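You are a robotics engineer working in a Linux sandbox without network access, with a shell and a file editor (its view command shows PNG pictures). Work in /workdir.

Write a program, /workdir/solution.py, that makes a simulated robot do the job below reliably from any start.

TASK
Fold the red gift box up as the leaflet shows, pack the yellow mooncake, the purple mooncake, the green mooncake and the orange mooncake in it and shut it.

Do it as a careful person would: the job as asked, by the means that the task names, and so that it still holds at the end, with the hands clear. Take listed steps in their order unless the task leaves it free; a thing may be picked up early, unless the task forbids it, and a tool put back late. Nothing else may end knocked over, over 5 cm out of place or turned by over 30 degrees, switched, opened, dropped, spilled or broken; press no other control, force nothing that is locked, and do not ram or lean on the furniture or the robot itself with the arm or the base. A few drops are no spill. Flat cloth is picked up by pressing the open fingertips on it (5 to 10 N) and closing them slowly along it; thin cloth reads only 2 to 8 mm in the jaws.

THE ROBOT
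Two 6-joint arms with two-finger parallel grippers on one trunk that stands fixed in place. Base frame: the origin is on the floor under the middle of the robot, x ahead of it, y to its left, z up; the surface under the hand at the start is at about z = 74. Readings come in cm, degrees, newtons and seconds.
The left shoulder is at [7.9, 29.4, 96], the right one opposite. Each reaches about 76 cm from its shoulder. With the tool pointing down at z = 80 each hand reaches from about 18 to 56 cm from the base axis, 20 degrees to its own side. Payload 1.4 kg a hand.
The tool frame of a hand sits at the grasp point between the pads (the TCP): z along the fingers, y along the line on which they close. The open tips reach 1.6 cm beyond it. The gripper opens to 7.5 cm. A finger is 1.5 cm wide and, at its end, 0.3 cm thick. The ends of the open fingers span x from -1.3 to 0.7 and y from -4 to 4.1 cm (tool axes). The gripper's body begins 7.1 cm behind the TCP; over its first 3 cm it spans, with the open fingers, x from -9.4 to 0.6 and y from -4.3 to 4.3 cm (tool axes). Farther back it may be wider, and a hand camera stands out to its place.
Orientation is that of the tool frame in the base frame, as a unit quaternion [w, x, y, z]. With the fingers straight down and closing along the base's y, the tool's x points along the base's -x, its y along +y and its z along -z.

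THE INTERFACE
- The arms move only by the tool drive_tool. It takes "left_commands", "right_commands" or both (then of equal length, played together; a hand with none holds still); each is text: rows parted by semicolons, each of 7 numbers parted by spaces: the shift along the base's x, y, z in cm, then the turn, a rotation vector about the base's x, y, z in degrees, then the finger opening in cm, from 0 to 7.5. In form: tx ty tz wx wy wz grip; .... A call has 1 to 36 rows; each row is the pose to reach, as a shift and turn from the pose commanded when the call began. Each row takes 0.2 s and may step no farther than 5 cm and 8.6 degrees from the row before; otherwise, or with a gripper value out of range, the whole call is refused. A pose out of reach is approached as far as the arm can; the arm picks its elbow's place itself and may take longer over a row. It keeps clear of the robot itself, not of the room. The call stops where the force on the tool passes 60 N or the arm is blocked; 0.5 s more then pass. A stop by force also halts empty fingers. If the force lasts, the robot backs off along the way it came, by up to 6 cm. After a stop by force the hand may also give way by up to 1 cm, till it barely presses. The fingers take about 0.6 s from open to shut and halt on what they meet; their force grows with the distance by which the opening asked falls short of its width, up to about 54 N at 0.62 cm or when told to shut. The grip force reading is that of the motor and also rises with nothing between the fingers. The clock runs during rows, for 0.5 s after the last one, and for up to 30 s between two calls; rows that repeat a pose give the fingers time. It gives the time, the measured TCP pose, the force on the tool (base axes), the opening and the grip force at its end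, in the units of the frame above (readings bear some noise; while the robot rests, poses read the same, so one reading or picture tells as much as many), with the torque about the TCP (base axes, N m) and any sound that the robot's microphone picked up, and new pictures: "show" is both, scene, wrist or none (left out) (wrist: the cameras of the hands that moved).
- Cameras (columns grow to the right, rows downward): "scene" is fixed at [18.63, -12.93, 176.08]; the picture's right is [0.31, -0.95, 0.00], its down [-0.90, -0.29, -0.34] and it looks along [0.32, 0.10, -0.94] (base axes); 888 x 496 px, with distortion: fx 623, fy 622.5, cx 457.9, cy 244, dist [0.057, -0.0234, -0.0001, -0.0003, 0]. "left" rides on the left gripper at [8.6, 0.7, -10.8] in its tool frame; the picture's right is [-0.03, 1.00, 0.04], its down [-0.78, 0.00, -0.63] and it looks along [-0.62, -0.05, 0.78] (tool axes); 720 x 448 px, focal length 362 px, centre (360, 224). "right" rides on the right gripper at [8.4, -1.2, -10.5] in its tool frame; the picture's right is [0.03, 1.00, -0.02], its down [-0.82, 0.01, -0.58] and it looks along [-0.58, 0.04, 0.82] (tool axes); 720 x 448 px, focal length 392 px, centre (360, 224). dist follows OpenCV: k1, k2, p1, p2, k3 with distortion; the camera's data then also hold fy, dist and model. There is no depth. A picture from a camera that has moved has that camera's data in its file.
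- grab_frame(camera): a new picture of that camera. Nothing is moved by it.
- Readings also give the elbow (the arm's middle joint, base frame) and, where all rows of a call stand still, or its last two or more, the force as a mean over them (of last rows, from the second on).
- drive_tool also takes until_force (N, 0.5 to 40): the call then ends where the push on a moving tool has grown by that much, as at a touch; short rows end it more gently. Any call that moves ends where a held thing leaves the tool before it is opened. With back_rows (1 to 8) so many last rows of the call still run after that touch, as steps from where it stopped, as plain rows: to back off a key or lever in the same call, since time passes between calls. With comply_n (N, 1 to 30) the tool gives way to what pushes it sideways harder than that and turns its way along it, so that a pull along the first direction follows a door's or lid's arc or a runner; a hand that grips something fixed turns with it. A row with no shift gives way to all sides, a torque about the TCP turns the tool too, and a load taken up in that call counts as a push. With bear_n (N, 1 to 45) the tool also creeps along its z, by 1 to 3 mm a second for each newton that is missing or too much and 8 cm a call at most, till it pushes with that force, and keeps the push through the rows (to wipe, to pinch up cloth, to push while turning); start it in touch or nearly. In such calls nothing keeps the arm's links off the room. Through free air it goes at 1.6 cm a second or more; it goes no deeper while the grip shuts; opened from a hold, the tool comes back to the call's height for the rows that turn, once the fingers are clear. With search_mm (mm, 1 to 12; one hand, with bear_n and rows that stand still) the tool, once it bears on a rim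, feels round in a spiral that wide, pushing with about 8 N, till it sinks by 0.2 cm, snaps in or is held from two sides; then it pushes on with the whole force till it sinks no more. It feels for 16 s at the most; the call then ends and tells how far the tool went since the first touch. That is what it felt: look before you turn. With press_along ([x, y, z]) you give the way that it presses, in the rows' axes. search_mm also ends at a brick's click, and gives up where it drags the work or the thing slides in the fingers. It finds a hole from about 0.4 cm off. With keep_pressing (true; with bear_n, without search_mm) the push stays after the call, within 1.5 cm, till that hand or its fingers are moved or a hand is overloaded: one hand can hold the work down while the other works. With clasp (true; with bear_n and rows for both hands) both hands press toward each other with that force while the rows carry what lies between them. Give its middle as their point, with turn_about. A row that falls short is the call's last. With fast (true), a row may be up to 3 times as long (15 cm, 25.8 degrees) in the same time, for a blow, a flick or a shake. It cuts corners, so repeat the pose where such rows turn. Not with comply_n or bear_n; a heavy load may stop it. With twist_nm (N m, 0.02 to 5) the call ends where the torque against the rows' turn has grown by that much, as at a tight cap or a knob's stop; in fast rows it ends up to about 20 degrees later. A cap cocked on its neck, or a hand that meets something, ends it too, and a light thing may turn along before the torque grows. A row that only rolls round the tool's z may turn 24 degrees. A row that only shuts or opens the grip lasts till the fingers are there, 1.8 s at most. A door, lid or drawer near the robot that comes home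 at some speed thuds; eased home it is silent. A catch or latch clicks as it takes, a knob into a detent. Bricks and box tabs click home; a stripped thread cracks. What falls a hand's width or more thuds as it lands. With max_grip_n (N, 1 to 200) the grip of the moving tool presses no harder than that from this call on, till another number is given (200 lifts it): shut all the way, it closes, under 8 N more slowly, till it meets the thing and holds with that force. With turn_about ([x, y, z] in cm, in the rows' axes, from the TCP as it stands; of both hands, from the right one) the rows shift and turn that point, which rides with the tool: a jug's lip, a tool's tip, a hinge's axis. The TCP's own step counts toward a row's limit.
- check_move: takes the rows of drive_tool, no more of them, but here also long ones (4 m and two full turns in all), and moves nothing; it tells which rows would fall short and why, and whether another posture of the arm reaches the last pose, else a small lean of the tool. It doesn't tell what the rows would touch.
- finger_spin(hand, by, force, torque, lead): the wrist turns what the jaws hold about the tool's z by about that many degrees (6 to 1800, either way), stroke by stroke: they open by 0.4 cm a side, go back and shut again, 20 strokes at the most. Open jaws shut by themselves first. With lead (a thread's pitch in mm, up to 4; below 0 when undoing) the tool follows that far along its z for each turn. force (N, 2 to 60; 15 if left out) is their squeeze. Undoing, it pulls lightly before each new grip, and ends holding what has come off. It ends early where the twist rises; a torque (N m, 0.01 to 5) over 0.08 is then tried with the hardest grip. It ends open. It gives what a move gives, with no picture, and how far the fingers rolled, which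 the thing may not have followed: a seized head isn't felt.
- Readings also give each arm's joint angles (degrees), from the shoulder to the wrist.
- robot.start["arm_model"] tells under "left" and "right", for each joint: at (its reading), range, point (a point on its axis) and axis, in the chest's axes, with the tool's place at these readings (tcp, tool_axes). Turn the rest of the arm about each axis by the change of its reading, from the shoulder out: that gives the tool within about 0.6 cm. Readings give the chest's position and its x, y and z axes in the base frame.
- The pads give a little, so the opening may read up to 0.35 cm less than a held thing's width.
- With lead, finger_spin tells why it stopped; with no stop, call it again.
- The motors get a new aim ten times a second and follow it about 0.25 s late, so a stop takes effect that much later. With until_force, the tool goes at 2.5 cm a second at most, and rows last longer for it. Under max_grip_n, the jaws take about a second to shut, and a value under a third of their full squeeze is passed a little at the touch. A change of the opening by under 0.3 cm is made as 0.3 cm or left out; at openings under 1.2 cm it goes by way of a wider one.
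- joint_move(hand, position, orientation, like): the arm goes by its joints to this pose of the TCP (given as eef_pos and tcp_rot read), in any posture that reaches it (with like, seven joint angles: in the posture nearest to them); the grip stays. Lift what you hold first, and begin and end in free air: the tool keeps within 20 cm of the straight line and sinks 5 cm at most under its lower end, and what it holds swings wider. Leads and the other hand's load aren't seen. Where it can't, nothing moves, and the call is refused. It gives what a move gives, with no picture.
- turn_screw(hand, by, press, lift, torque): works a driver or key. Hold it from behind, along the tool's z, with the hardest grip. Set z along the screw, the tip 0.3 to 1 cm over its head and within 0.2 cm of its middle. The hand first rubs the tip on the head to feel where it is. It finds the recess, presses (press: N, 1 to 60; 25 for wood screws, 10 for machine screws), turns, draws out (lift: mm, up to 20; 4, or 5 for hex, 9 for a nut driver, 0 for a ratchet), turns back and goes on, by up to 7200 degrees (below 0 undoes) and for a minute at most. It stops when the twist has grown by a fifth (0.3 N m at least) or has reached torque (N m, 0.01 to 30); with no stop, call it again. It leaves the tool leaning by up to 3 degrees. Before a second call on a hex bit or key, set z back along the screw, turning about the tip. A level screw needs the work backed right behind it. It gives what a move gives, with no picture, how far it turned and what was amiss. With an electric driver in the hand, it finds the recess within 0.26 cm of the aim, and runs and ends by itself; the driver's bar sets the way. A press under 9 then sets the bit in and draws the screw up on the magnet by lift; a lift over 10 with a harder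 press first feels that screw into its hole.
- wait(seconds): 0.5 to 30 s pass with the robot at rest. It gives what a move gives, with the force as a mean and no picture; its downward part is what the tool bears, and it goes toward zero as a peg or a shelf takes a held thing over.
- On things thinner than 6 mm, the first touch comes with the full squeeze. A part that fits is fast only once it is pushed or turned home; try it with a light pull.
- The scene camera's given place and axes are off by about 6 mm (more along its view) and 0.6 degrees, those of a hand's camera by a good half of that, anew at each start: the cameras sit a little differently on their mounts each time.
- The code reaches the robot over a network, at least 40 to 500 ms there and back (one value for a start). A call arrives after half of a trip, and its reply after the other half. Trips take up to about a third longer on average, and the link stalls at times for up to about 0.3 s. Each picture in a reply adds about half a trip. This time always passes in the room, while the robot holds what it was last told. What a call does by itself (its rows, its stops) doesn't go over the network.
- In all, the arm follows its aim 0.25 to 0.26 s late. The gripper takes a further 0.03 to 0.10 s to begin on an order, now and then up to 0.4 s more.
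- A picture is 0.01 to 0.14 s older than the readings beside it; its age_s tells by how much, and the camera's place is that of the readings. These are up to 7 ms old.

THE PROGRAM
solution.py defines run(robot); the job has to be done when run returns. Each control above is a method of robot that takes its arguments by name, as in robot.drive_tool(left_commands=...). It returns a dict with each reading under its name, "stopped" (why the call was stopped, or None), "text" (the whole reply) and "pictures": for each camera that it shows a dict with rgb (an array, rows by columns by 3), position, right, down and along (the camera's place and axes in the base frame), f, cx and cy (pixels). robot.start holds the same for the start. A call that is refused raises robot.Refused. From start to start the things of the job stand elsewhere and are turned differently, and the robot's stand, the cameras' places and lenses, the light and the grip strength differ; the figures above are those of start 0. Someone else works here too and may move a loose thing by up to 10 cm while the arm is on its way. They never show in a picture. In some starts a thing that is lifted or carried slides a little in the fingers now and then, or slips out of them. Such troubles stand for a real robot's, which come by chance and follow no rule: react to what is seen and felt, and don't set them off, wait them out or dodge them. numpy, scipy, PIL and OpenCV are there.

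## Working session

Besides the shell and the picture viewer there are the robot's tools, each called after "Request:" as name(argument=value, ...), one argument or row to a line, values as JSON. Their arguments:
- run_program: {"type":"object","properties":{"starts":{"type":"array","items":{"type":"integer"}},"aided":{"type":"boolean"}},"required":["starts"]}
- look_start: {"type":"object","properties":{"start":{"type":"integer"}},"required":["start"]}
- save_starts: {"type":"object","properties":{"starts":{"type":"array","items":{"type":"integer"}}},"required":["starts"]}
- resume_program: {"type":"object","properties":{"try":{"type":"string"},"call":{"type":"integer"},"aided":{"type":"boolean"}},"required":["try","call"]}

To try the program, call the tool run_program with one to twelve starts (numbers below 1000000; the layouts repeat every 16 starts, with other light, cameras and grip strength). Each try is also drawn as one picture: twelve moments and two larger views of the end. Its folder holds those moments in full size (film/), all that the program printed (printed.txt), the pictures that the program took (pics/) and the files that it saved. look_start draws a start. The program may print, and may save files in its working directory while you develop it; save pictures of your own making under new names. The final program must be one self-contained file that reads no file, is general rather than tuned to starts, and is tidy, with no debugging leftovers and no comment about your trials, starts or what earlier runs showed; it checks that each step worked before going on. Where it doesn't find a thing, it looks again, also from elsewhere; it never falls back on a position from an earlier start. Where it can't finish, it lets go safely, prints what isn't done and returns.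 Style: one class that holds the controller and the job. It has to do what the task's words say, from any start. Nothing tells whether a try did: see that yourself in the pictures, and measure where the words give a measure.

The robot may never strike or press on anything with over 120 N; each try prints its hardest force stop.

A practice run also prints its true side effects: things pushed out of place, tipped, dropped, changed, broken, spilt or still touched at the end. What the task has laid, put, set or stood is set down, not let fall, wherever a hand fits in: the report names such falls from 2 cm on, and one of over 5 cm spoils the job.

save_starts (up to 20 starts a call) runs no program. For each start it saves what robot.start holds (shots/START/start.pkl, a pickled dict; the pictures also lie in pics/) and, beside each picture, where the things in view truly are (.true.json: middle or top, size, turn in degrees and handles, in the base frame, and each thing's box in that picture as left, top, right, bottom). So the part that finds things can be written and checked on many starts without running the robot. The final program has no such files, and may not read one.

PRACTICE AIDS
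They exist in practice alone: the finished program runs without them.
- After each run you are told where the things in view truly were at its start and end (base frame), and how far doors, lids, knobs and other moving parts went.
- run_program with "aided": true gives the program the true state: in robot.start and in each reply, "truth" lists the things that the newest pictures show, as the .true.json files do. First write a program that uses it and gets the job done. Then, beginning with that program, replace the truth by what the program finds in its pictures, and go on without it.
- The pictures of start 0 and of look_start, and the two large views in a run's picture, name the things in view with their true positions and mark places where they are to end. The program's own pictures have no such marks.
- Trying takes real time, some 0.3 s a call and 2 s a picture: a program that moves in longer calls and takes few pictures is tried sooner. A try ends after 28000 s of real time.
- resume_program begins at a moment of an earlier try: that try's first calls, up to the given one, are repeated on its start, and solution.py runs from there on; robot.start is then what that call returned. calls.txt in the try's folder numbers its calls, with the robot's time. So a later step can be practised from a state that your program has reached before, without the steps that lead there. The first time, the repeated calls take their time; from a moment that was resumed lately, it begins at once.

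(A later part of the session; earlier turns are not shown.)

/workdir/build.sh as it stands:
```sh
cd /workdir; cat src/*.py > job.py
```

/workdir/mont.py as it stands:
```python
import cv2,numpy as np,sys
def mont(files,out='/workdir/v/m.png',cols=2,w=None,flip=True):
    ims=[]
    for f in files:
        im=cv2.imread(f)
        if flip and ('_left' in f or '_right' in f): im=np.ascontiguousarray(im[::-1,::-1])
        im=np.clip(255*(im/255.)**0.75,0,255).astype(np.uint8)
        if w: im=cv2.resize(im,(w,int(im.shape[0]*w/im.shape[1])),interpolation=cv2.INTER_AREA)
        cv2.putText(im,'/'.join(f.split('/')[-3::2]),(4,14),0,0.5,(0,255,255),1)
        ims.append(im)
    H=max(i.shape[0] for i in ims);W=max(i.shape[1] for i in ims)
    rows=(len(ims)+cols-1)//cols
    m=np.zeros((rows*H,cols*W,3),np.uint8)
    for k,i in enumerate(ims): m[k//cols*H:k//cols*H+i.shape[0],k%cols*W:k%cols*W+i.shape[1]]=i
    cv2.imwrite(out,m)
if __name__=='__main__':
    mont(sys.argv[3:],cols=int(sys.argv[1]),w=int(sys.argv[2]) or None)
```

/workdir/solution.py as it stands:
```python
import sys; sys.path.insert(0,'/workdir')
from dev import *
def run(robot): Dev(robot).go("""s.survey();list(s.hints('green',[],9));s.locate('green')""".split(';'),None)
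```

Request:
run_program(
  starts=[339,344,338,337,343,341],
  aided=true,
)

```text
start 339: the program ran to its end; ended at 136 s after 94 calls; force stops 0; side effects: none; picture: runs/171_start339/film.png
truly, at the start (base frame, cm): red gift box middle [41.1, -5.2, 75.0], turned -87.0 degrees; yellow mooncake middle [69.1, 21.0, 76.2], turned -87.0 degrees; red gift box inside top [41.5, -5.2, 75.2], turned -87.0 degrees; purple mooncake middle [35.0, -37.3, 76.2], turned 88.0 degrees; green mooncake middle [35.6, 38.4, 76.2], turned 167.0 degrees; orange mooncake middle [59.6, -29.0, 76.2], turned 36.0 degrees; red gift box left front ear middle [30.9, 6.6, 75.0], turned to -0.0 degrees (shut 90.0, open 0.0); red gift box left wall top middle [40.1, 11.3, 75.0], turned to 0.0 degrees (shut 90.0, open 0.0); red gift box left outer wall middle [40.3, 7.8, 75.0], turned to 0.0 degrees (shut 90.0, open 0.0); red gift box left inner wall middle [39.9, 14.7, 75.0], turned to 0.0 degrees (shut 90.0, open 0.0); red gift box right front ear middle [32.4, -18.1, 75.0], turned to -0.0 degrees (shut 90.0, open 0.0); red gift box front wall middle [31.6, -5.7, 75.0], turned to 0.0 degrees (shut 90.0, open 0.0); red gift box right outer wall middle [41.9, -18.2, 75.0], turned to 0.0 degrees (shut 90.0, open 0.0); red gift box right wall top middle [42.1, -21.6, 75.0], turned to 0.0 degrees (shut 90.0, open 0.0); red gift box left back ear middle [49.8, 7.7, 75.0], turned to 0.0 degrees (shut 90.0, open 0.0); red gift box right inner wall middle [42.3, -25.1, 75.0], turned to 0.0 degrees (shut 90.0, open 0.0)
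truly, at the end (base frame, cm): red gift box middle [41.1, -5.2, 75.0], turned -87.0 degrees; yellow mooncake middle [69.1, 21.0, 76.2], turned -87.0 degrees; red gift box inside top [41.5, -5.2, 75.2], turned -87.0 degrees; purple mooncake middle [35.0, -37.3, 76.2], turned 88.0 degrees; green mooncake middle [35.6, 38.4, 76.2], turned 167.0 degrees; orange mooncake middle [59.6, -29.0, 76.2], turned 36.0 degrees; red gift box right front ear middle [32.4, -18.1, 75.0], turned to -0.0 degrees (shut 90.0, open 0.0); red gift box right outer wall middle [41.9, -18.2, 75.0], turned to 0.0 degrees (shut 90.0, open 0.0); red gift box right wall top middle [42.1, -21.6, 75.0], turned to 0.0 degrees (shut 90.0, open 0.0); red gift box right inner wall middle [42.3, -25.1, 75.0], turned to 0.0 degrees (shut 90.0, open 0.0); red gift box front wall middle [31.6, -5.7, 75.0], turned to 0.0 degrees (shut 90.0, open 0.0); red gift box right back ear middle [51.2, -17.0, 75.0], turned to 0.0 degrees (shut 90.0, open 0.0); red gift box back wall middle [50.6, -4.6, 75.0], turned to -0.0 degrees (shut 90.0, open 0.0); red gift box left inner wall middle [39.9, 14.7, 75.0], turned to 0.0 degrees (shut 90.0, open 0.0); red gift box left front ear middle [30.9, 6.6, 75.0], turned to -0.0 degrees (shut 90.0, open 0.0); red gift box left wall top middle [40.1, 11.3, 75.0], turned to 0.0 degrees (shut 90.0, open 0.0)
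truly, parts that move: red gift box left front ear turns from 90 (shut) to 0 (open) degrees: -0 at the start, -0 to -0 on the way, -0 at the end; red gift box left wall top turns from 90 (shut) to 0 (open) degrees: 0 at the start, 0 to 0 on the way, 0 at the end; red gift box left outer wall turns from 90 (shut) to 0 (open) degrees: 0 at the start, 0 to 0 on the way, 0 at the end; red gift box left inner wall turns from 90 (shut) to 0 (open) degrees: 0 at the start, 0 to 0 on the way, 0 at the end; red gift box right front ear turns from 90 (shut) to 0 (open) degrees: -0 at the start, -0 to -0 on the way, -0 at the end; red gift box front wall turns from 90 (shut) to 0 (open) degrees: 0 at the start, 0 to 0 on the way, 0 at the end; red gift box right outer wall turns from 90 (shut) to 0 (open) degrees: 0 at the start, 0 to 0 on the way, 0 at the end; red gift box right wall top turns from 90 (shut) to 0 (open) degrees: 0 at the start, 0 to 0 on the way, 0 at the end

start 344: the program ran to its end; ended at 126 s after 64 calls; force stops 0; side effects: none; picture: runs/171_start344/film.png
truly, at the start (base frame, cm): red gift box middle [23.3, -22.5, 73.8], turned -130.0 degrees; yellow mooncake middle [29.8, 1.9, 74.9], turned -100.0 degrees; red gift box inside top [23.6, -22.7, 74.0], turned -130.0 degrees; purple mooncake middle [9.1, -51.0, 74.9], turned -94.0 degrees; green mooncake middle [49.8, -13.6, 74.9], turned 99.0 degrees; orange mooncake middle [4.3, -59.7, 74.9], turned 1.0 degrees; red gift box right lid wing middle [30.7, -43.3, 73.8], turned to 0.0 degrees (shut 90.0, open 0.0); red gift box left front ear middle [24.1, -7.0, 73.8], turned to -0.0 degrees (shut 90.0, open 0.0); red gift box left outer wall middle [31.7, -12.6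, 73.8], turned to 0.0 degrees (shut 90.0, open 0.0); red gift box left wall top middle [33.9, -9.9, 73.8], turned to 0.0 degrees (shut 90.0, open 0.0); red gift box left inner wall middle [36.2, -7.3, 73.8], turned to 0.0 degrees (shut 90.0, open 0.0); red gift box lid middle [37.7, -34.7, 73.8], turned to -0.0 degrees (shut 90.0, open 0.0); red gift box right back ear middle [22.5, -38.0, 73.8], turned to 0.0 degrees (shut 90.0, open 0.0); red gift box tuck flap middle [44.6, -40.6, 73.8], turned to -0.0 degrees (shut 90.0, open 0.0); red gift box front wall middle [16.0, -16.3, 73.8], turned to 0.0 degrees (shut 90.0, open 0.0); leaflet middle [54.4, -49.0, 86.9], turned -127.0 degrees
truly, at the end (base frame, cm): red gift box middle [23.3, -22.5, 73.8], turned -130.0 degrees; yellow mooncake middle [29.8, 1.9, 74.9], turned -100.0 degrees; red gift box inside top [23.6, -22.7, 74.0], turned -130.0 degrees; purple mooncake middle [9.1, -51.0, 74.9], turned -94.0 degrees; green mooncake middle [49.8, -13.6, 74.9], turned 99.0 degrees; orange mooncake middle [4.3, -59.7, 74.9], turned 1.0 degrees; red gift box left back ear middle [38.5, -19.1, 73.8], turned to 0.0 degrees (shut 90.0, open 0.0); red gift box left lid wing middle [45.0, -26.4, 73.8], turned to 0.0 degrees (shut 90.0, open 0.0); red gift box left wall top middle [33.9, -9.9, 73.8], turned to 0.0 degrees (shut 90.0, open 0.0); red gift box left inner wall middle [36.2, -7.3, 73.8], turned to 0.0 degrees (shut 90.0, open 0.0); red gift box left outer wall middle [31.7, -12.6, 73.8], turned to 0.0 degrees (shut 90.0, open 0.0); red gift box back wall middle [30.6, -28.7, 73.8], turned to -0.0 degrees (shut 90.0, open 0.0); red gift box lid middle [37.7, -34.7, 73.8], turned to -0.0 degrees (shut 90.0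, open 0.0); red gift box left front ear middle [24.1, -7.0, 73.8], turned to -0.0 degrees (shut 90.0, open 0.0); red gift box tuck flap middle [44.6, -40.6, 73.8], turned to -0.0 degrees (shut 90.0, open 0.0); red gift box front wall middle [16.0, -16.3, 73.8], turned to 0.0 degrees (shut 90.0, open 0.0)
truly, parts that move: red gift box right lid wing turns from 90 (shut) to 0 (open) degrees: 0 at the start, 0 to 0 on the way, 0 at the end; red gift box left front ear turns from 90 (shut) to 0 (open) degrees: -0 at the start, -0 to -0 on the way, -0 at the end; red gift box left outer wall turns from 90 (shut) to 0 (open) degrees: 0 at the start, 0 to 0 on the way, 0 at the end; red gift box left wall top turns from 90 (shut) to 0 (open) degrees: 0 at the start, 0 to 0 on the way, 0 at the end; red gift box left inner wall turns from 90 (shut) to 0 (open) degrees: 0 at the start, 0 to 0 on the way, 0 at the end; red gift box lid turns from 90 (shut) to 0 (open) degrees: -0 at the start, -0 to -0 on the way, -0 at the end; red gift box right back ear turns from 90 (shut) to 0 (open) degrees: 0 at the start, 0 to 0 on the way, 0 at the end; red gift box tuck flap turns from 90 (shut) to 0 (open) degrees: -0 at the start, -0 to -0 on the way, -0 at the end

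start 338: the program ran to its end; ended at 115 s after 67 calls; force stops 0; side effects: none; picture: runs/171_start338/film.png
truly, at the start (base frame, cm): red gift box middle [31.3, 3.1, 75.1], turned -77.0 degrees; yellow mooncake middle [47.7, -17.3, 76.1], turned -56.0 degrees; red gift box inside top [31.7, 3.2, 75.2], turned -77.0 degrees; purple mooncake middle [26.5, 32.5, 76.1], turned -9.0 degrees; green mooncake middle [37.4, -28.9, 76.1], turned -58.0 degrees; orange mooncake middle [45.0, 39.2, 76.1], turned -109.0 degrees; red gift box left back ear middle [37.7, 17.3, 75.1], turned to 0.0 degrees (shut 90.0, open 0.0); red gift box right outer wall middle [34.2, -9.6, 75.1], turned to 0.0 degrees (shut 90.0, open 0.0); red gift box right wall top middle [34.9, -13.0, 75.1], turned to 0.0 degrees (shut 90.0, open 0.0); red gift box right front ear middle [24.8, -11.0, 75.1], turned to -0.0 degrees (shut 90.0, open 0.0); red gift box right inner wall middle [35.7, -16.3, 75.1], turned to 0.0 degrees (shut 90.0, open 0.0); red gift box left outer wall middle [28.4, 15.8, 75.1], turned to 0.0 degrees (shut 90.0, open 0.0); red gift box left wall top middle [27.6, 19.2, 75.1], turned to 0.0 degrees (shut 90.0, open 0.0); red gift box left inner wall middle [26.8, 22.5, 75.1], turned to 0.0 degrees (shut 90.0, open 0.0); red gift box left lid wing middle [47.4, 18.1, 75.1], turned to 0.0 degrees (shut 90.0, open 0.0); red gift box right back ear middle [43.2, -6.8, 75.1], turned to 0.0 degrees (shut 90.0, open 0.0)
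truly, at the end (base frame, cm): red gift box middle [31.3, 3.1, 75.1], turned -77.0 degrees; yellow mooncake middle [47.7, -17.3, 76.1], turned -56.0 degrees; red gift box inside top [31.7, 3.2, 75.2], turned -77.0 degrees; purple mooncake middle [26.5, 32.5, 76.1], turned -9.0 degrees; green mooncake middle [37.4, -28.9, 76.1], turned -58.0 degrees; orange mooncake middle [45.0, 39.2, 76.1], turned -109.0 degrees; red gift box left inner wall middle [26.8, 22.5, 75.1], turned to 0.0 degrees (shut 90.0, open 0.0); red gift box left wall top middle [27.6, 19.2, 75.1], turned to 0.0 degrees (shut 90.0, open 0.0); red gift box right inner wall middle [35.7, -16.3, 75.1], turned to 0.0 degrees (shut 90.0, open 0.0); red gift box left outer wall middle [28.4, 15.8, 75.1], turned to 0.0 degrees (shut 90.0, open 0.0); red gift box right wall top middle [34.9, -13.0, 75.1], turned to 0.0 degrees (shut 90.0, open 0.0); red gift box left front ear middle [19.3, 13.1, 75.1], turned to -0.0 degrees (shut 90.0, open 0.0); red gift box right front ear middle [24.8, -11.0, 75.1], turned to -0.0 degrees (shut 90.0, open 0.0); red gift box left back ear middle [37.7, 17.3, 75.1], turned to 0.0 degrees (shut 90.0, open 0.0); red gift box right outer wall middle [34.2, -9.6, 75.1], turned to 0.0 degrees (shut 90.0, open 0.0); red gift box right back ear middle [43.2, -6.8, 75.1], turned to 0.0 degrees (shut 90.0, open 0.0)
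truly, parts that move: red gift box left back ear turns from 90 (shut) to 0 (open) degrees: 0 at the start, 0 to 0 on the way, 0 at the end; red gift box right outer wall turns from 90 (shut) to 0 (open) degrees: 0 at the start, 0 to 0 on the way, 0 at the end; red gift box right wall top turns from 90 (shut) to 0 (open) degrees: 0 at the start, 0 to 0 on the way, 0 at the end; red gift box right front ear turns from 90 (shut) to 0 (open) degrees: -0 at the start, -0 to -0 on the way, -0 at the end; red gift box right inner wall turns from 90 (shut) to 0 (open) degrees: 0 at the start, 0 to 0 on the way, 0 at the end; red gift box left outer wall turns from 90 (shut) to 0 (open) degrees: 0 at the start, 0 to 0 on the way, 0 at the end; red gift box left wall top turns from 90 (shut) to 0 (open) degrees: 0 at the start, 0 to 0 on the way, 0 at the end; red gift box left inner wall turns from 90 (shut) to 0 (open) degrees: 0 at the start, 0 to 0 on the way, 0 at the end

start 337: the program ran to its end; ended at 130 s after 70 calls; force stops 0; side effects: none; picture: runs/171_start337/film.png
truly, at the start (base frame, cm): red gift box middle [30.5, -1.2, 73.3], turned -144.0 degrees; yellow mooncake middle [48.1, -42.2, 74.3], turned -24.0 degrees; red gift box inside top [30.7, -1.5, 73.5], turned -144.0 degrees; purple mooncake middle [36.5, 33.5, 74.3], turned 79.0 degrees; green mooncake middle [40.3, -34.8, 74.3], turned 64.0 degrees; orange mooncake middle [59.5, 36.4, 74.3], turned -41.0 degrees; red gift box back wall middle [36.2, -8.9, 73.3], turned to -0.0 degrees (shut 90.0, open 0.0); red gift box right back ear middle [26.1, -16.1, 73.3], turned to 0.0 degrees (shut 90.0, open 0.0); red gift box right outer wall middle [20.0, -8.9, 73.3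], turned to 0.0 degrees (shut 90.0, open 0.0); red gift box right lid wing middle [32.9, -23.1, 73.3], turned to 0.0 degrees (shut 90.0, open 0.0); red gift box lid middle [41.7, -16.5, 73.3], turned to -0.0 degrees (shut 90.0, open 0.0); red gift box right wall top middle [17.2, -10.9, 73.3], turned to 0.0 degrees (shut 90.0, open 0.0); red gift box left front ear middle [34.9, 13.7, 73.3], turned to -0.0 degrees (shut 90.0, open 0.0); red gift box right inner wall middle [14.4, -13.0, 73.3], turned to 0.0 degrees (shut 90.0, open 0.0); red gift box front wall middle [24.9, 6.5, 73.3], turned to 0.0 degrees (shut 90.0, open 0.0); red gift box left back ear middle [46.0, -1.5, 73.3], turned to 0.0 degrees (shut 90.0, open 0.0)
truly, at the end (base frame, cm): red gift box middle [30.5, -1.2, 73.3], turned -144.0 degrees; yellow mooncake middle [48.1, -42.2, 74.3], turned -24.0 degrees; red gift box inside top [30.7, -1.5, 73.5], turned -144.0 degrees; purple mooncake middle [36.5, 33.5, 74.3], turned 79.0 degrees; green mooncake middle [40.3, -34.8, 74.3], turned 64.0 degrees; orange mooncake middle [59.5, 36.4, 74.3], turned -41.0 degrees; red gift box right lid wing middle [32.9, -23.1, 73.3], turned to 0.0 degrees (shut 90.0, open 0.0); red gift box tuck flap middle [47.0, -23.7, 73.3], turned to -0.0 degrees (shut 90.0, open 0.0); red gift box right back ear middle [26.1, -16.1, 73.3], turned to 0.0 degrees (shut 90.0, open 0.0); red gift box lid middle [41.7, -16.5, 73.3], turned to -0.0 degrees (shut 90.0, open 0.0); red gift box left front ear middle [34.9, 13.7, 73.3], turned to -0.0 degrees (shut 90.0, open 0.0); red gift box back wall middle [36.2, -8.9, 73.3], turned to -0.0 degrees (shut 90.0, open 0.0); red gift box right wall top middle [17.2, -10.9, 73.3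], turned to 0.0 degrees (shut 90.0, open 0.0); red gift box right inner wall middle [14.4, -13.0, 73.3], turned to 0.0 degrees (shut 90.0, open 0.0); red gift box right outer wall middle [20.0, -8.9, 73.3], turned to 0.0 degrees (shut 90.0, open 0.0); red gift box front wall middle [24.9, 6.5, 73.3], turned to 0.0 degrees (shut 90.0, open 0.0)
truly, parts that move: red gift box back wall turns from 90 (shut) to 0 (open) degrees: -0 at the start, -0 to -0 on the way, -0 at the end; red gift box right back ear turns from 90 (shut) to 0 (open) degrees: 0 at the start, 0 to 0 on the way, 0 at the end; red gift box right outer wall turns from 90 (shut) to 0 (open) degrees: 0 at the start, 0 to 0 on the way, 0 at the end; red gift box right lid wing turns from 90 (shut) to 0 (open) degrees: 0 at the start, 0 to 0 on the way, 0 at the end; red gift box lid turns from 90 (shut) to 0 (open) degrees: -0 at the start, -0 to -0 on the way, -0 at the end; red gift box right wall top turns from 90 (shut) to 0 (open) degrees: 0 at the start, 0 to 0 on the way, 0 at the end; red gift box left front ear turns from 90 (shut) to 0 (open) degrees: -0 at the start, -0 to -0 on the way, -0 at the end; red gift box right inner wall turns from 90 (shut) to 0 (open) degrees: 0 at the start, 0 to 0 on the way, 0 at the end

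start 343: the program ran to its end; ended at 102 s after 64 calls; force stops 0; side effects: none; picture: runs/171_start343/film.png
truly, at the start (base frame, cm): red gift box middle [41.7, 15.5, 75.0], turned -70.0 degrees; yellow mooncake middle [61.6, 51.1, 76.0], turned 44.0 degrees; red gift box inside top [42.0, 15.7, 75.2], turned -70.0 degrees; purple mooncake middle [50.2, -21.0, 76.0], turned -5.0 degrees; green mooncake middle [70.4, 4.7, 76.0], turned -14.0 degrees; orange mooncake middle [49.6, 43.8, 76.0], turned 20.0 degrees; red gift box left inner wall middle [34.7, 34.2, 75.0], turned to 0.0 degrees (shut 90.0, open 0.0); red gift box left wall top middle [35.9, 31.0, 75.0], turned to 0.0 degrees (shut 90.0, open 0.0); red gift box left outer wall middle [37.1, 27.7, 75.0], turned to 0.0 degrees (shut 90.0, open 0.0); red gift box left front ear middle [28.5, 23.8, 75.0], turned to -0.0 degrees (shut 90.0, open 0.0); red gift box left back ear middle [46.2, 30.4, 75.0], turned to 0.0 degrees (shut 90.0, open 0.0); red gift box front wall middle [32.7, 12.2, 75.0], turned to 0.0 degrees (shut 90.0, open 0.0); red gift box left lid wing middle [55.7, 32.6, 75.0], turned to 0.0 degrees (shut 90.0, open 0.0); red gift box back wall middle [50.6, 18.9, 75.0], turned to -0.0 degrees (shut 90.0, open 0.0); red gift box lid middle [59.4, 22.2, 75.0], turned to -0.0 degrees (shut 90.0, open 0.0); red gift box right outer wall middle [46.2, 3.4, 75.0], turned to 0.0 degrees (shut 90.0, open 0.0)
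truly, at the end (base frame, cm): red gift box middle [41.7, 15.5, 75.0], turned -70.0 degrees; yellow mooncake middle [61.6, 51.1, 76.0], turned 44.0 degrees; red gift box inside top [42.0, 15.7, 75.2], turned -70.0 degrees; purple mooncake middle [50.2, -21.0, 76.0], turned -5.0 degrees; green mooncake middle [70.4, 4.7, 76.0], turned -14.0 degrees; orange mooncake middle [49.6, 43.8, 76.0], turned 20.0 degrees; red gift box right lid wing middle [63.4, 11.8, 75.0], turned to 0.0 degrees (shut 90.0, open 0.0); red gift box right back ear middle [54.8, 7.2, 75.0], turned to 0.0 degrees (shut 90.0, open 0.0); red gift box lid middle [59.4, 22.2, 75.0], turned to -0.0 degrees (shut 90.0, open 0.0); red gift box back wall middle [50.6, 18.9, 75.0], turned to -0.0 degrees (shut 90.0, open 0.0); red gift box right outer wall middle [46.2, 3.4, 75.0], turned to 0.0 degrees (shut 90.0, open 0.0); red gift box right wall top middle [47.4, 0.1, 75.0], turned to 0.0 degrees (shut 90.0, open 0.0); red gift box right inner wall middle [48.6, -3.1, 75.0], turned to 0.0 degrees (shut 90.0, open 0.0); red gift box tuck flap middle [67.9, 25.3, 75.0], turned to -0.0 degrees (shut 90.0, open 0.0); red gift box right front ear middle [37.1, 0.7, 75.0], turned to -0.0 degrees (shut 90.0, open 0.0); red gift box left lid wing middle [55.7, 32.6, 75.0], turned to 0.0 degrees (shut 90.0, open 0.0)
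truly, parts that move: red gift box left inner wall turns from 90 (shut) to 0 (open) degrees: 0 at the start, 0 to 0 on the way, 0 at the end; red gift box left wall top turns from 90 (shut) to 0 (open) degrees: 0 at the start, 0 to 0 on the way, 0 at the end; red gift box left outer wall turns from 90 (shut) to 0 (open) degrees: 0 at the start, 0 to 0 on the way, 0 at the end; red gift box left front ear turns from 90 (shut) to 0 (open) degrees: -0 at the start, -0 to -0 on the way, -0 at the end; red gift box left back ear turns from 90 (shut) to 0 (open) degrees: 0 at the start, 0 to 0 on the way, 0 at the end; red gift box front wall turns from 90 (shut) to 0 (open) degrees: 0 at the start, 0 to 0 on the way, 0 at the end; red gift box left lid wing turns from 90 (shut) to 0 (open) degrees: 0 at the start, 0 to 0 on the way, 0 at the end; red gift box back wall turns from 90 (shut) to 0 (open) degrees: -0 at the start, -0 to -0 on the way, -0 at the end

start 341: the program ran to its end; ended at 104 s after 64 calls; force stops 0; side effects: none; picture: runs/171_start341/film.png
truly, at the start (base frame, cm): red gift box middle [32.4, -5.8, 75.0], turned -108.0 degrees; yellow mooncake middle [38.5, 33.1, 76.0], turned -167.0 degrees; red gift box inside top [32.7, -5.9, 75.1], turned -108.0 degrees; purple mooncake middle [34.0, -49.9, 76.0], turned 70.0 degrees; green mooncake middle [47.4, -32.9, 76.0], turned -75.0 degrees; orange mooncake middle [50.1, 15.8, 76.0], turned 141.0 degrees; red gift box left front ear middle [27.2, 8.9, 75.0], turned to -0.0 degrees (shut 90.0, open 0.0); red gift box right back ear middle [37.5, -20.5, 75.0], turned to 0.0 degrees (shut 90.0, open 0.0); red gift box right inner wall middle [26.2, -24.7, 75.0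], turned to 0.0 degrees (shut 90.0, open 0.0); red gift box front wall middle [23.3, -2.9, 75.0], turned to 0.0 degrees (shut 90.0, open 0.0); red gift box left outer wall middle [36.4, 6.5, 75.0], turned to 0.0 degrees (shut 90.0, open 0.0); red gift box right wall top middle [27.2, -21.5, 75.0], turned to 0.0 degrees (shut 90.0, open 0.0); red gift box left wall top middle [37.5, 9.9, 75.0], turned to 0.0 degrees (shut 90.0, open 0.0); red gift box right outer wall middle [28.3, -18.2, 75.0], turned to 0.0 degrees (shut 90.0, open 0.0); red gift box right lid wing middle [47.1, -22.2, 75.0], turned to 0.0 degrees (shut 90.0, open 0.0); red gift box left inner wall middle [38.5, 13.1, 75.0], turned to 0.0 degrees (shut 90.0, open 0.0)
truly, at the end (base frame, cm): red gift box middle [32.4, -5.8, 75.0], turned -108.0 degrees; yellow mooncake middle [38.5, 33.1, 76.0], turned -167.0 degrees; red gift box inside top [32.7, -5.9, 75.1], turned -108.0 degrees; purple mooncake middle [34.0, -49.9, 76.0], turned 70.0 degrees; green mooncake middle [47.4, -32.9, 76.0], turned -75.0 degrees; orange mooncake middle [50.1, 15.8, 76.0], turned 141.0 degrees; red gift box right lid wing middle [47.1, -22.2, 75.0], turned to 0.0 degrees (shut 90.0, open 0.0); red gift box right back ear middle [37.5, -20.5, 75.0], turned to 0.0 degrees (shut 90.0, open 0.0); red gift box right inner wall middle [26.2, -24.7, 75.0], turned to 0.0 degrees (shut 90.0, open 0.0); red gift box right wall top middle [27.2, -21.5, 75.0], turned to 0.0 degrees (shut 90.0, open 0.0); red gift box right outer wall middle [28.3, -18.2, 75.0], turned to 0.0 degrees (shut 90.0, open 0.0); red gift box lid middle [50.4, -11.7, 75.0], turned to -0.0 degrees (shut 90.0, open 0.0); red gift box left inner wall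 middle [38.5, 13.1, 75.0], turned to 0.0 degrees (shut 90.0, open 0.0); red gift box back wall middle [41.5, -8.8, 75.0], turned to -0.0 degrees (shut 90.0, open 0.0); red gift box left front ear middle [27.2, 8.9, 75.0], turned to -0.0 degrees (shut 90.0, open 0.0); red gift box left wall top middle [37.5, 9.9, 75.0], turned to 0.0 degrees (shut 90.0, open 0.0)
truly, parts that move: red gift box left front ear turns from 90 (shut) to 0 (open) degrees: -0 at the start, -0 to -0 on the way, -0 at the end; red gift box right back ear turns from 90 (shut) to 0 (open) degrees: 0 at the start, 0 to 0 on the way, 0 at the end; red gift box right inner wall turns from 90 (shut) to 0 (open) degrees: 0 at the start, 0 to 0 on the way, 0 at the end; red gift box front wall turns from 90 (shut) to 0 (open) degrees: 0 at the start, 0 to 0 on the way, 0 at the end; red gift box left outer wall turns from 90 (shut) to 0 (open) degrees: 0 at the start, 0 to 0 on the way, 0 at the end; red gift box right wall top turns from 90 (shut) to 0 (open) degrees: 0 at the start, 0 to 0 on the way, 0 at the end; red gift box left wall top turns from 90 (shut) to 0 (open) degrees: 0 at the start, 0 to 0 on the way, 0 at the end; red gift box right outer wall turns from 90 (shut) to 0 (open) degrees: 0 at the start, 0 to 0 on the way, 0 at the end
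```

```bash
cd /workdir; sh build.sh; cp job.py solution.py; for s in 339 344 338 337 343 341; do echo "# $s"; grep -E "==|MEAS|EXC|NOTE" runs/171_start$s/log.txt | cut -c1-150 | head -8; done; python3 mont.py 4 400 $(for s in 339 344 338 337; do ls runs/171_start$s/pics/*_left.png runs/171_start$s/pics/*_right.png | sort -t/ -k4 -n | sed -n 21,24p; done)
```

```text
# 339
== s.survey() from call 0 t 0.0
== list(s.hints('green',[],9)) from call 24 t 36.3
== s.locate('green') from call 61 t 86.3
  90 MEAS gre d2.9 NONE
  92 MEAS gre d2.9 NONE
  94 MEAS gre d1.7 0.63 err 1.3,0.2 y-2 sz-0.1 h102
# 344
== s.survey() from call 0 t 0.0
== list(s.hints('green',[],9)) from call 24 t 43.0
== s.locate('green') from call 61 t 120.2
  64 MEAS gre d0.9 0.61 err 1.9,0.8 y-1 sz0.5 h95
# 338
== s.survey() from call 0 t 0.0
== list(s.hints('green',[],9)) from call 24 t 42.8
== s.locate('green') from call 61 t 102.8
  67 MEAS gre d0.5 0.69 err -0.2,-0.0 y0 sz-0.1 h113
# 337
== s.survey() from call 0 t 0.0
== list(s.hints('green',[],9)) from call 24 t 42.4
== s.locate('green') from call 61 t 110.0
  70 MEAS gre d0.5 0.67 err 0.2,-0.5 y0 sz0.1 h97
# 343
== s.survey() from call 0 t 0.0
== list(s.hints('green',[],9)) from call 24 t 36.8
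== s.locate('green') from call 61 t 94.5
  64 MEAS gre d0.4 0.72 err 0.7,-0.5 y-0 sz0.1 h90
# 341
== s.survey() from call 0 t 0.0
== list(s.hints('green',[],9)) from call 24 t 39.8
== s.locate('green') from call 61 t 96.4
  64 MEAS gre d0.9 0.67 err 0.5,-0.5 y-1 sz0.2 h108
```

View /workdir/v/m.png

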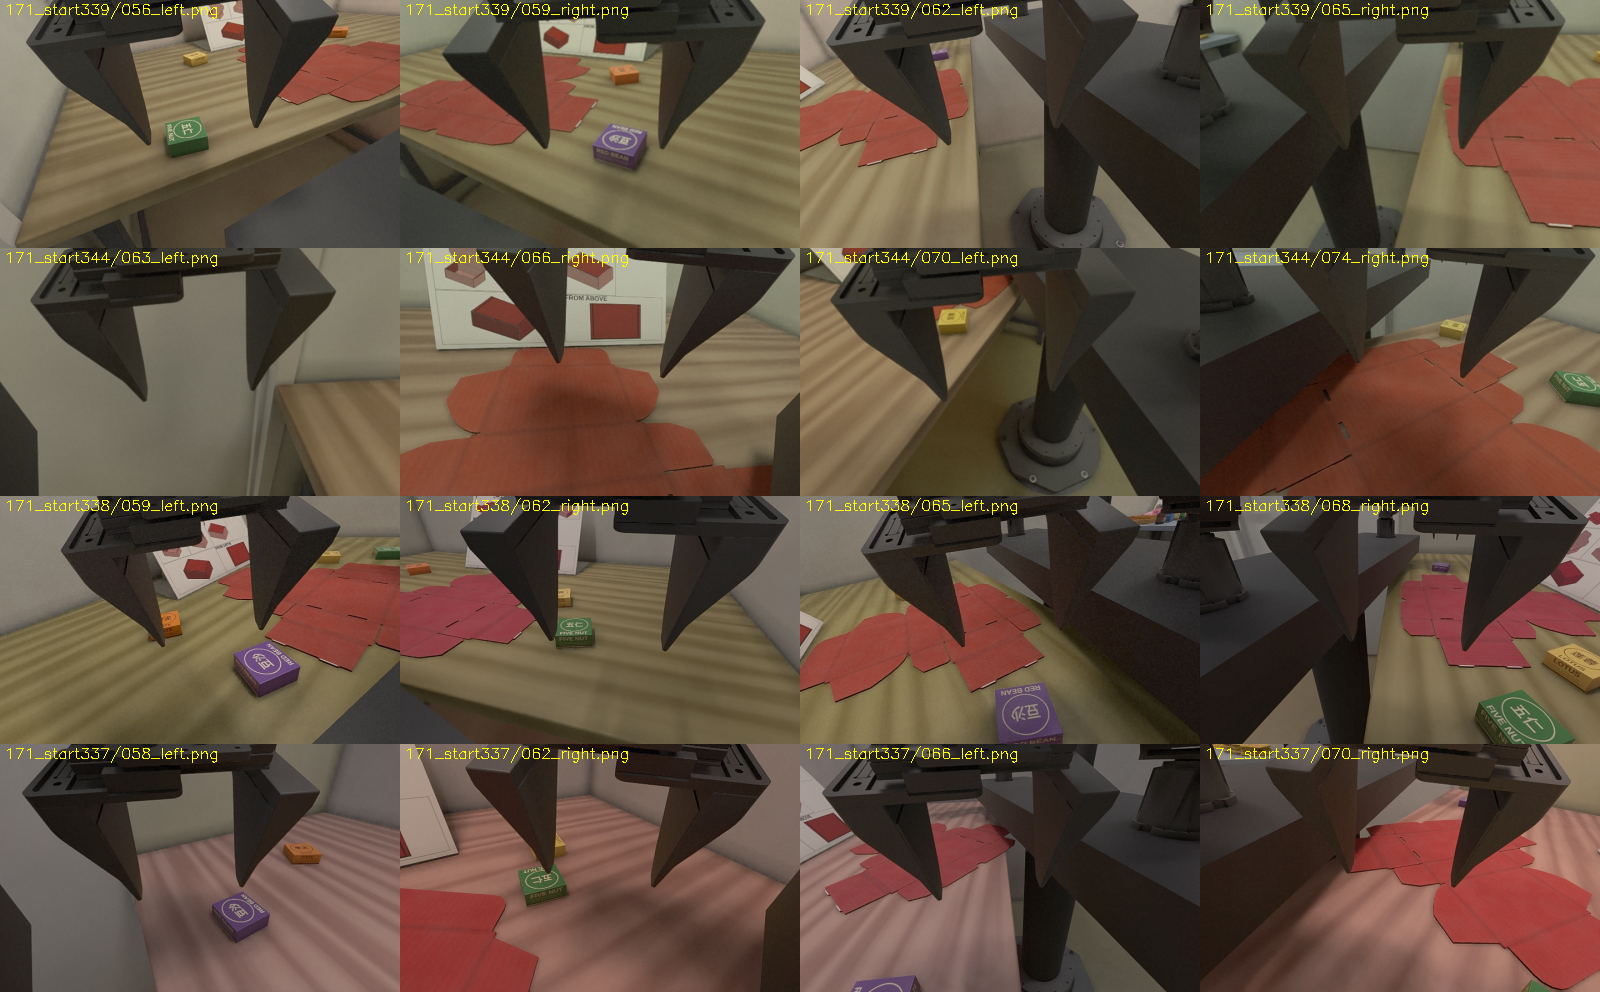

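```bash
cd /workdir; cmp job.py solution.py && cp solution.py solution_172.py && rm -rf src_172 && cp -r src src_172; diff solution.py solution_170.py; python3 -c "import solution; print('ok')"; grep -nE "open\(|pickle|truth|imwrite|/workdir|^import|^from" solution.py | cut -c1-150
```

```text
1740d1739
<         under_arms = [np.array([x, k * y, self.state[2]]) for x, y in ((32, 39), (26, 24)) for k in (1, -1)]
1743c1742
<         for spot in last + search + under_arms:
---
>         for spot in last + search:
ok
7:import re
8:from collections import namedtuple
9:from itertools import islice
11:import cv2
12:import numpy as np
13:from scipy.spatial import cKDTree
14:from scipy.spatial.distance import cdist
15:from scipy.spatial.transform import Rotation
```

Request:
run_program(
  starts=[348,349,350,351,352,353,354,355,356,357,358,359],
)

```text
start 348: the program ran to its end; ended at 1753 s after 1037 calls; force stops 0; side effects: none; picture: runs/172_start348/film.png
truly, at the start (base frame, cm): red gift box middle [38.4, -12.4, 73.5], turned -102.0 degrees; yellow mooncake middle [43.1, -43.5, 74.6], turned -4.0 degrees; red gift box inside top [38.8, -12.4, 73.7], turned -102.0 degrees; purple mooncake middle [56.1, -36.7, 74.6], turned 115.0 degrees; green mooncake middle [43.2, 21.2, 74.6], turned 161.0 degrees; orange mooncake middle [50.8, 20.9, 74.6], turned 80.0 degrees; red gift box left front ear middle [31.6, 1.6, 73.5], turned to -0.0 degrees (shut 90.0, open 0.0); red gift box left outer wall middle [41.0, 0.4, 73.5], turned to 0.0 degrees (shut 90.0, open 0.0); red gift box front wall middle [29.0, -10.5, 73.5], turned to 0.0 degrees (shut 90.0, open 0.0); red gift box left wall top middle [41.7, 3.8, 73.5], turned to 0.0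 degrees (shut 90.0, open 0.0); red gift box left inner wall middle [42.4, 7.2, 73.5], turned to 0.0 degrees (shut 90.0, open 0.0); red gift box right front ear middle [26.7, -22.6, 73.5], turned to -0.0 degrees (shut 90.0, open 0.0); red gift box right outer wall middle [35.8, -25.1, 73.5], turned to 0.0 degrees (shut 90.0, open 0.0); red gift box right wall top middle [35.1, -28.5, 73.5], turned to 0.0 degrees (shut 90.0, open 0.0); red gift box right inner wall middle [34.4, -31.9, 73.5], turned to 0.0 degrees (shut 90.0, open 0.0); red gift box left back ear middle [50.1, -2.1, 73.5], turned to 0.0 degrees (shut 90.0, open 0.0)
truly, at the end (base frame, cm): red gift box right wall top middle [46.7, -10.6, 79.9], turned to 84.0 degrees (shut 90.0, open 0.0); red gift box left wall top middle [46.9, 8.5, 79.8], turned to 93.6 degrees (shut 90.0, open 0.0); red gift box right outer wall middle [46.7, -10.9, 76.7], turned to 89.6 degrees (shut 90.0, open 0.0); red gift box right inner wall middle [46.7, -10.2, 76.8], turned to 95.3 degrees (shut 90.0, open 0.0); red gift box right lid wing middle [46.8, -9.7, 77.2], turned to 90.4 degrees (shut 90.0, open 0.0); red gift box left outer wall middle [46.9, 8.8, 76.7], turned to 89.6 degrees (shut 90.0, open 0.0); red gift box left inner wall middle [46.9, 8.1, 76.7], turned to 85.7 degrees (shut 90.0, open 0.0); red gift box left lid wing middle [47.0, 7.5, 77.2], turned to 94.6 degrees (shut 90.0, open 0.0); red gift box front wall middle [40.4, -1.0, 76.6], turned to 89.4 degrees (shut 90.0, open 0.0); red gift box tuck flap middle [40.7, -1.0, 76.5], turned to 88.1 degrees (shut 90.0, open 0.0); red gift box lid middle [46.9, -1.0, 79.6], turned to 91.5 degrees (shut 90.0, open 0.0); red gift box back wall middle [53.2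, -1.1, 76.7], turned to 90.6 degrees (shut 90.0, open 0.0)
truly, parts that move: red gift box left front ear turns from 90 (shut) to 0 (open) degrees: -0 at the start, -3.2 to 152.4 on the way, 89.6 at the end; red gift box left outer wall turns from 90 (shut) to 0 (open) degrees: 0 at the start, -3.5 to 90.5 on the way, 89.6 at the end; red gift box front wall turns from 90 (shut) to 0 (open) degrees: 0 at the start, -1 to 136.6 on the way, 89.4 at the end; red gift box left wall top turns from 90 (shut) to 0 (open) degrees: 0 at the start, -7.1 to 95 on the way, 93.6 at the end; red gift box left inner wall turns from 90 (shut) to 0 (open) degrees: 0 at the start, 0 to 139.5 on the way, 85.7 at the end; red gift box right front ear turns from 90 (shut) to 0 (open) degrees: -0 at the start, -2.8 to 148.8 on the way, 89.6 at the end; red gift box right outer wall turns from 90 (shut) to 0 (open) degrees: 0 at the start, -0.1 to 91.3 on the way, 89.6 at the end; red gift box right wall top turns from 90 (shut) to 0 (open) degrees: 0 at the start, 0 to 88.7 on the way, 84 at the end

start 349: the program ran to its end; ended at 1649 s after 915 calls; force stops 0; side effects: none; picture: runs/172_start349/film.png
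truly, at the start (base frame, cm): red gift box middle [31.5, 10.6, 75.1], turned -76.0 degrees; yellow mooncake middle [36.3, -15.9, 76.2], turned 18.0 degrees; red gift box inside top [31.9, 10.7, 75.2], turned -76.0 degrees; purple mooncake middle [47.4, 48.1, 76.2], turned 107.0 degrees; green mooncake middle [48.5, -11.9, 76.2], turned 15.0 degrees; orange mooncake middle [40.7, 34.5, 76.2], turned 62.0 degrees; red gift box right front ear middle [25.3, -3.6, 75.1], turned to -0.0 degrees (shut 90.0, open 0.0); red gift box left inner wall middle [26.8, 30.0, 75.1], turned to 0.0 degrees (shut 90.0, open 0.0); red gift box right outer wall middle [34.6, -2.0, 75.1], turned to 0.0 degrees (shut 90.0, open 0.0); red gift box left wall top middle [27.6, 26.6, 75.1], turned to 0.0 degrees (shut 90.0, open 0.0); red gift box right wall top middle [35.5, -5.4, 75.1], turned to 0.0 degrees (shut 90.0, open 0.0); red gift box front wall middle [22.3, 8.4, 75.1], turned to 0.0 degrees (shut 90.0, open 0.0); red gift box left back ear middle [37.7, 24.9, 75.1], turned to 0.0 degrees (shut 90.0, open 0.0); red gift box left outer wall middle [28.4, 23.3, 75.1], turned to 0.0 degrees (shut 90.0, open 0.0); red gift box right inner wall middle [36.3, -8.7, 75.1], turned to 0.0 degrees (shut 90.0, open 0.0); red gift box left lid wing middle [47.4, 25.9, 75.1], turned to 0.0 degrees (shut 90.0, open 0.0)
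truly, at the end (base frame, cm): red gift box middle [46.2, -0.1, 75.1], turned -91.0 degrees; yellow mooncake middle [49.7, -3.6, 76.5], turned -1.0 degrees; green mooncake middle [44.2, -3.7, 76.5], turned -1.0 degrees; red gift box right wall top middle [46.0, -9.6, 81.4], turned to 89.3 degrees (shut 90.0, open 0.0); red gift box left wall top middle [46.4, 9.4, 81.3], turned to 93.7 degrees (shut 90.0, open 0.0); red gift box right front ear middle [42.5, -9.6, 78.1], turned to 89.6 degrees (shut 90.0, open 0.0); red gift box right outer wall middle [46.0, -10.0, 78.2], turned to 89.6 degrees (shut 90.0, open 0.0); red gift box left outer wall middle [46.4, 9.7, 78.2], turned to 89.6 degrees (shut 90.0, open 0.0); red gift box right inner wall middle [46.0, -9.3, 78.3], turned to 90.0 degrees (shut 90.0, open 0.0); red gift box right lid wing middle [46.1, -8.6, 78.8], turned to 95.8 degrees (shut 90.0, open 0.0); red gift box left inner wall middle [46.4, 9.0, 78.2], turned to 85.7 degrees (shut 90.0, open 0.0); red gift box left lid wing middle [46.4, 8.3, 78.8], turned to 95.9 degrees (shut 90.0, open 0.0); red gift box front wall middle [39.8, 0.0, 78.2], turned to 89.4 degrees (shut 90.0, open 0.0); red gift box tuck flap middle [40.1, 0.0, 78.1], turned to 88.1 degrees (shut 90.0, open 0.0); red gift box lid middle [46.3, -0.1, 81.1], turned to 91.5 degrees (shut 90.0, open 0.0); red gift box back wall middle [52.6, -0.2, 78.2], turned to 90.6 degrees (shut 90.0, open 0.0)
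truly, parts that move: red gift box right front ear turns from 90 (shut) to 0 (open) degrees: -0 at the start, -2.5 to 144.6 on the way, 89.6 at the end; red gift box left inner wall turns from 90 (shut) to 0 (open) degrees: 0 at the start, 0 to 140.7 on the way, 85.7 at the end; red gift box right outer wall turns from 90 (shut) to 0 (open) degrees: 0 at the start, -0.1 to 90.5 on the way, 89.6 at the end; red gift box left wall top turns from 90 (shut) to 0 (open) degrees: 0 at the start, 0 to 95 on the way, 93.7 at the end; red gift box right wall top turns from 90 (shut) to 0 (open) degrees: 0 at the start, 0 to 93 on the way, 89.3 at the end; red gift box front wall turns from 90 (shut) to 0 (open) degrees: 0 at the start, 0 to 136.7 on the way, 89.4 at the end; red gift box left back ear turns from 90 (shut) to 0 (open) degrees: 0 at the start, 0 to 151.5 on the way, 89.6 at the end; red gift box left outer wall turns from 90 (shut) to 0 (open) degrees: 0 at the start, -0.1 to 90.5 on the way, 89.6 at the end

start 350: the program ran to its end; ended at 2502 s after 1265 calls; force stops 0; side effects: none; picture: runs/172_start350/film.png
truly, at the start (base frame, cm): red gift box middle [40.5, 7.6, 73.6], turned -72.0 degrees; yellow mooncake middle [30.8, 35.0, 74.8], turned 172.0 degrees; red gift box inside top [40.9, 7.7, 73.8], turned -72.0 degrees; purple mooncake middle [48.5, 38.0, 74.8], turned -158.0 degrees; green mooncake middle [60.0, -24.8, 74.8], turned -163.0 degrees; orange mooncake middle [37.1, -24.3, 74.8], turned 81.0 degrees; red gift box right front ear middle [35.5, -7.1, 73.6], turned to -0.0 degrees (shut 90.0, open 0.0); red gift box front wall middle [31.5, 4.6, 73.6], turned to 0.0 degrees (shut 90.0, open 0.0); red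 gift box right outer wall middle [44.6, -4.7, 73.6], turned to 0.0 degrees (shut 90.0, open 0.0); red gift box right wall top middle [45.7, -8.0, 73.6], turned to 0.0 degrees (shut 90.0, open 0.0); red gift box right inner wall middle [46.8, -11.3, 73.6], turned to 0.0 degrees (shut 90.0, open 0.0); red gift box left front ear middle [27.7, 16.4, 73.6], turned to -0.0 degrees (shut 90.0, open 0.0); red gift box right back ear middle [53.4, -1.2, 73.6], turned to 0.0 degrees (shut 90.0, open 0.0); red gift box left outer wall middle [36.4, 19.9, 73.6], turned to 0.0 degrees (shut 90.0, open 0.0); red gift box back wall middle [49.6, 10.6, 73.6], turned to -0.0 degrees (shut 90.0, open 0.0); red gift box left wall top middle [35.3, 23.3, 73.6], turned to 0.0 degrees (shut 90.0, open 0.0)
truly, at the end (base frame, cm): red gift box middle [44.2, 0.3, 73.6], turned -90.0 degrees; yellow mooncake middle [41.8, 3.8, 76.2], turned 90.0 degrees; red gift box inside top [44.6, 0.3, 73.8], turned -90.0 degrees; purple mooncake middle [47.5, 4.0, 75.1], turned 180.0 degrees; green mooncake middle [47.5, -3.2, 75.1], turned 180.0 degrees; orange mooncake middle [41.7, -3.2, 75.1], turned 89.0 degrees; red gift box left wall top middle [44.2, 9.8, 79.9], turned to 93.3 degrees (shut 90.0, open 0.0); red gift box right wall top middle [44.2, -9.2, 79.9], turned to 92.3 degrees (shut 90.0, open 0.0); red gift box left outer wall middle [44.2, 10.1, 76.8], turned to 89.6 degrees (shut 90.0, open 0.0); red gift box left inner wall middle [44.2, 9.4, 76.8], turned to 86.0 degrees (shut 90.0, open 0.0); red gift box left lid wing middle [44.3, 8.5, 77.4], turned to 100.6 degrees (shut 90.0, open 0.0); red gift box right outer wall middle [44.2, -9.6, 76.8], turned to 89.6 degrees (shut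 90.0, open 0.0); red gift box right inner wall middle [44.2, -8.9, 76.8], turned to 87.0 degrees (shut 90.0, open 0.0); red gift box right lid wing middle [44.3, -8.2, 77.4], turned to 96.6 degrees (shut 90.0, open 0.0); red gift box lid middle [44.3, 0.3, 79.7], turned to 91.5 degrees (shut 90.0, open 0.0); red gift box front wall middle [37.8, 0.3, 76.8], turned to 89.4 degrees (shut 90.0, open 0.0)
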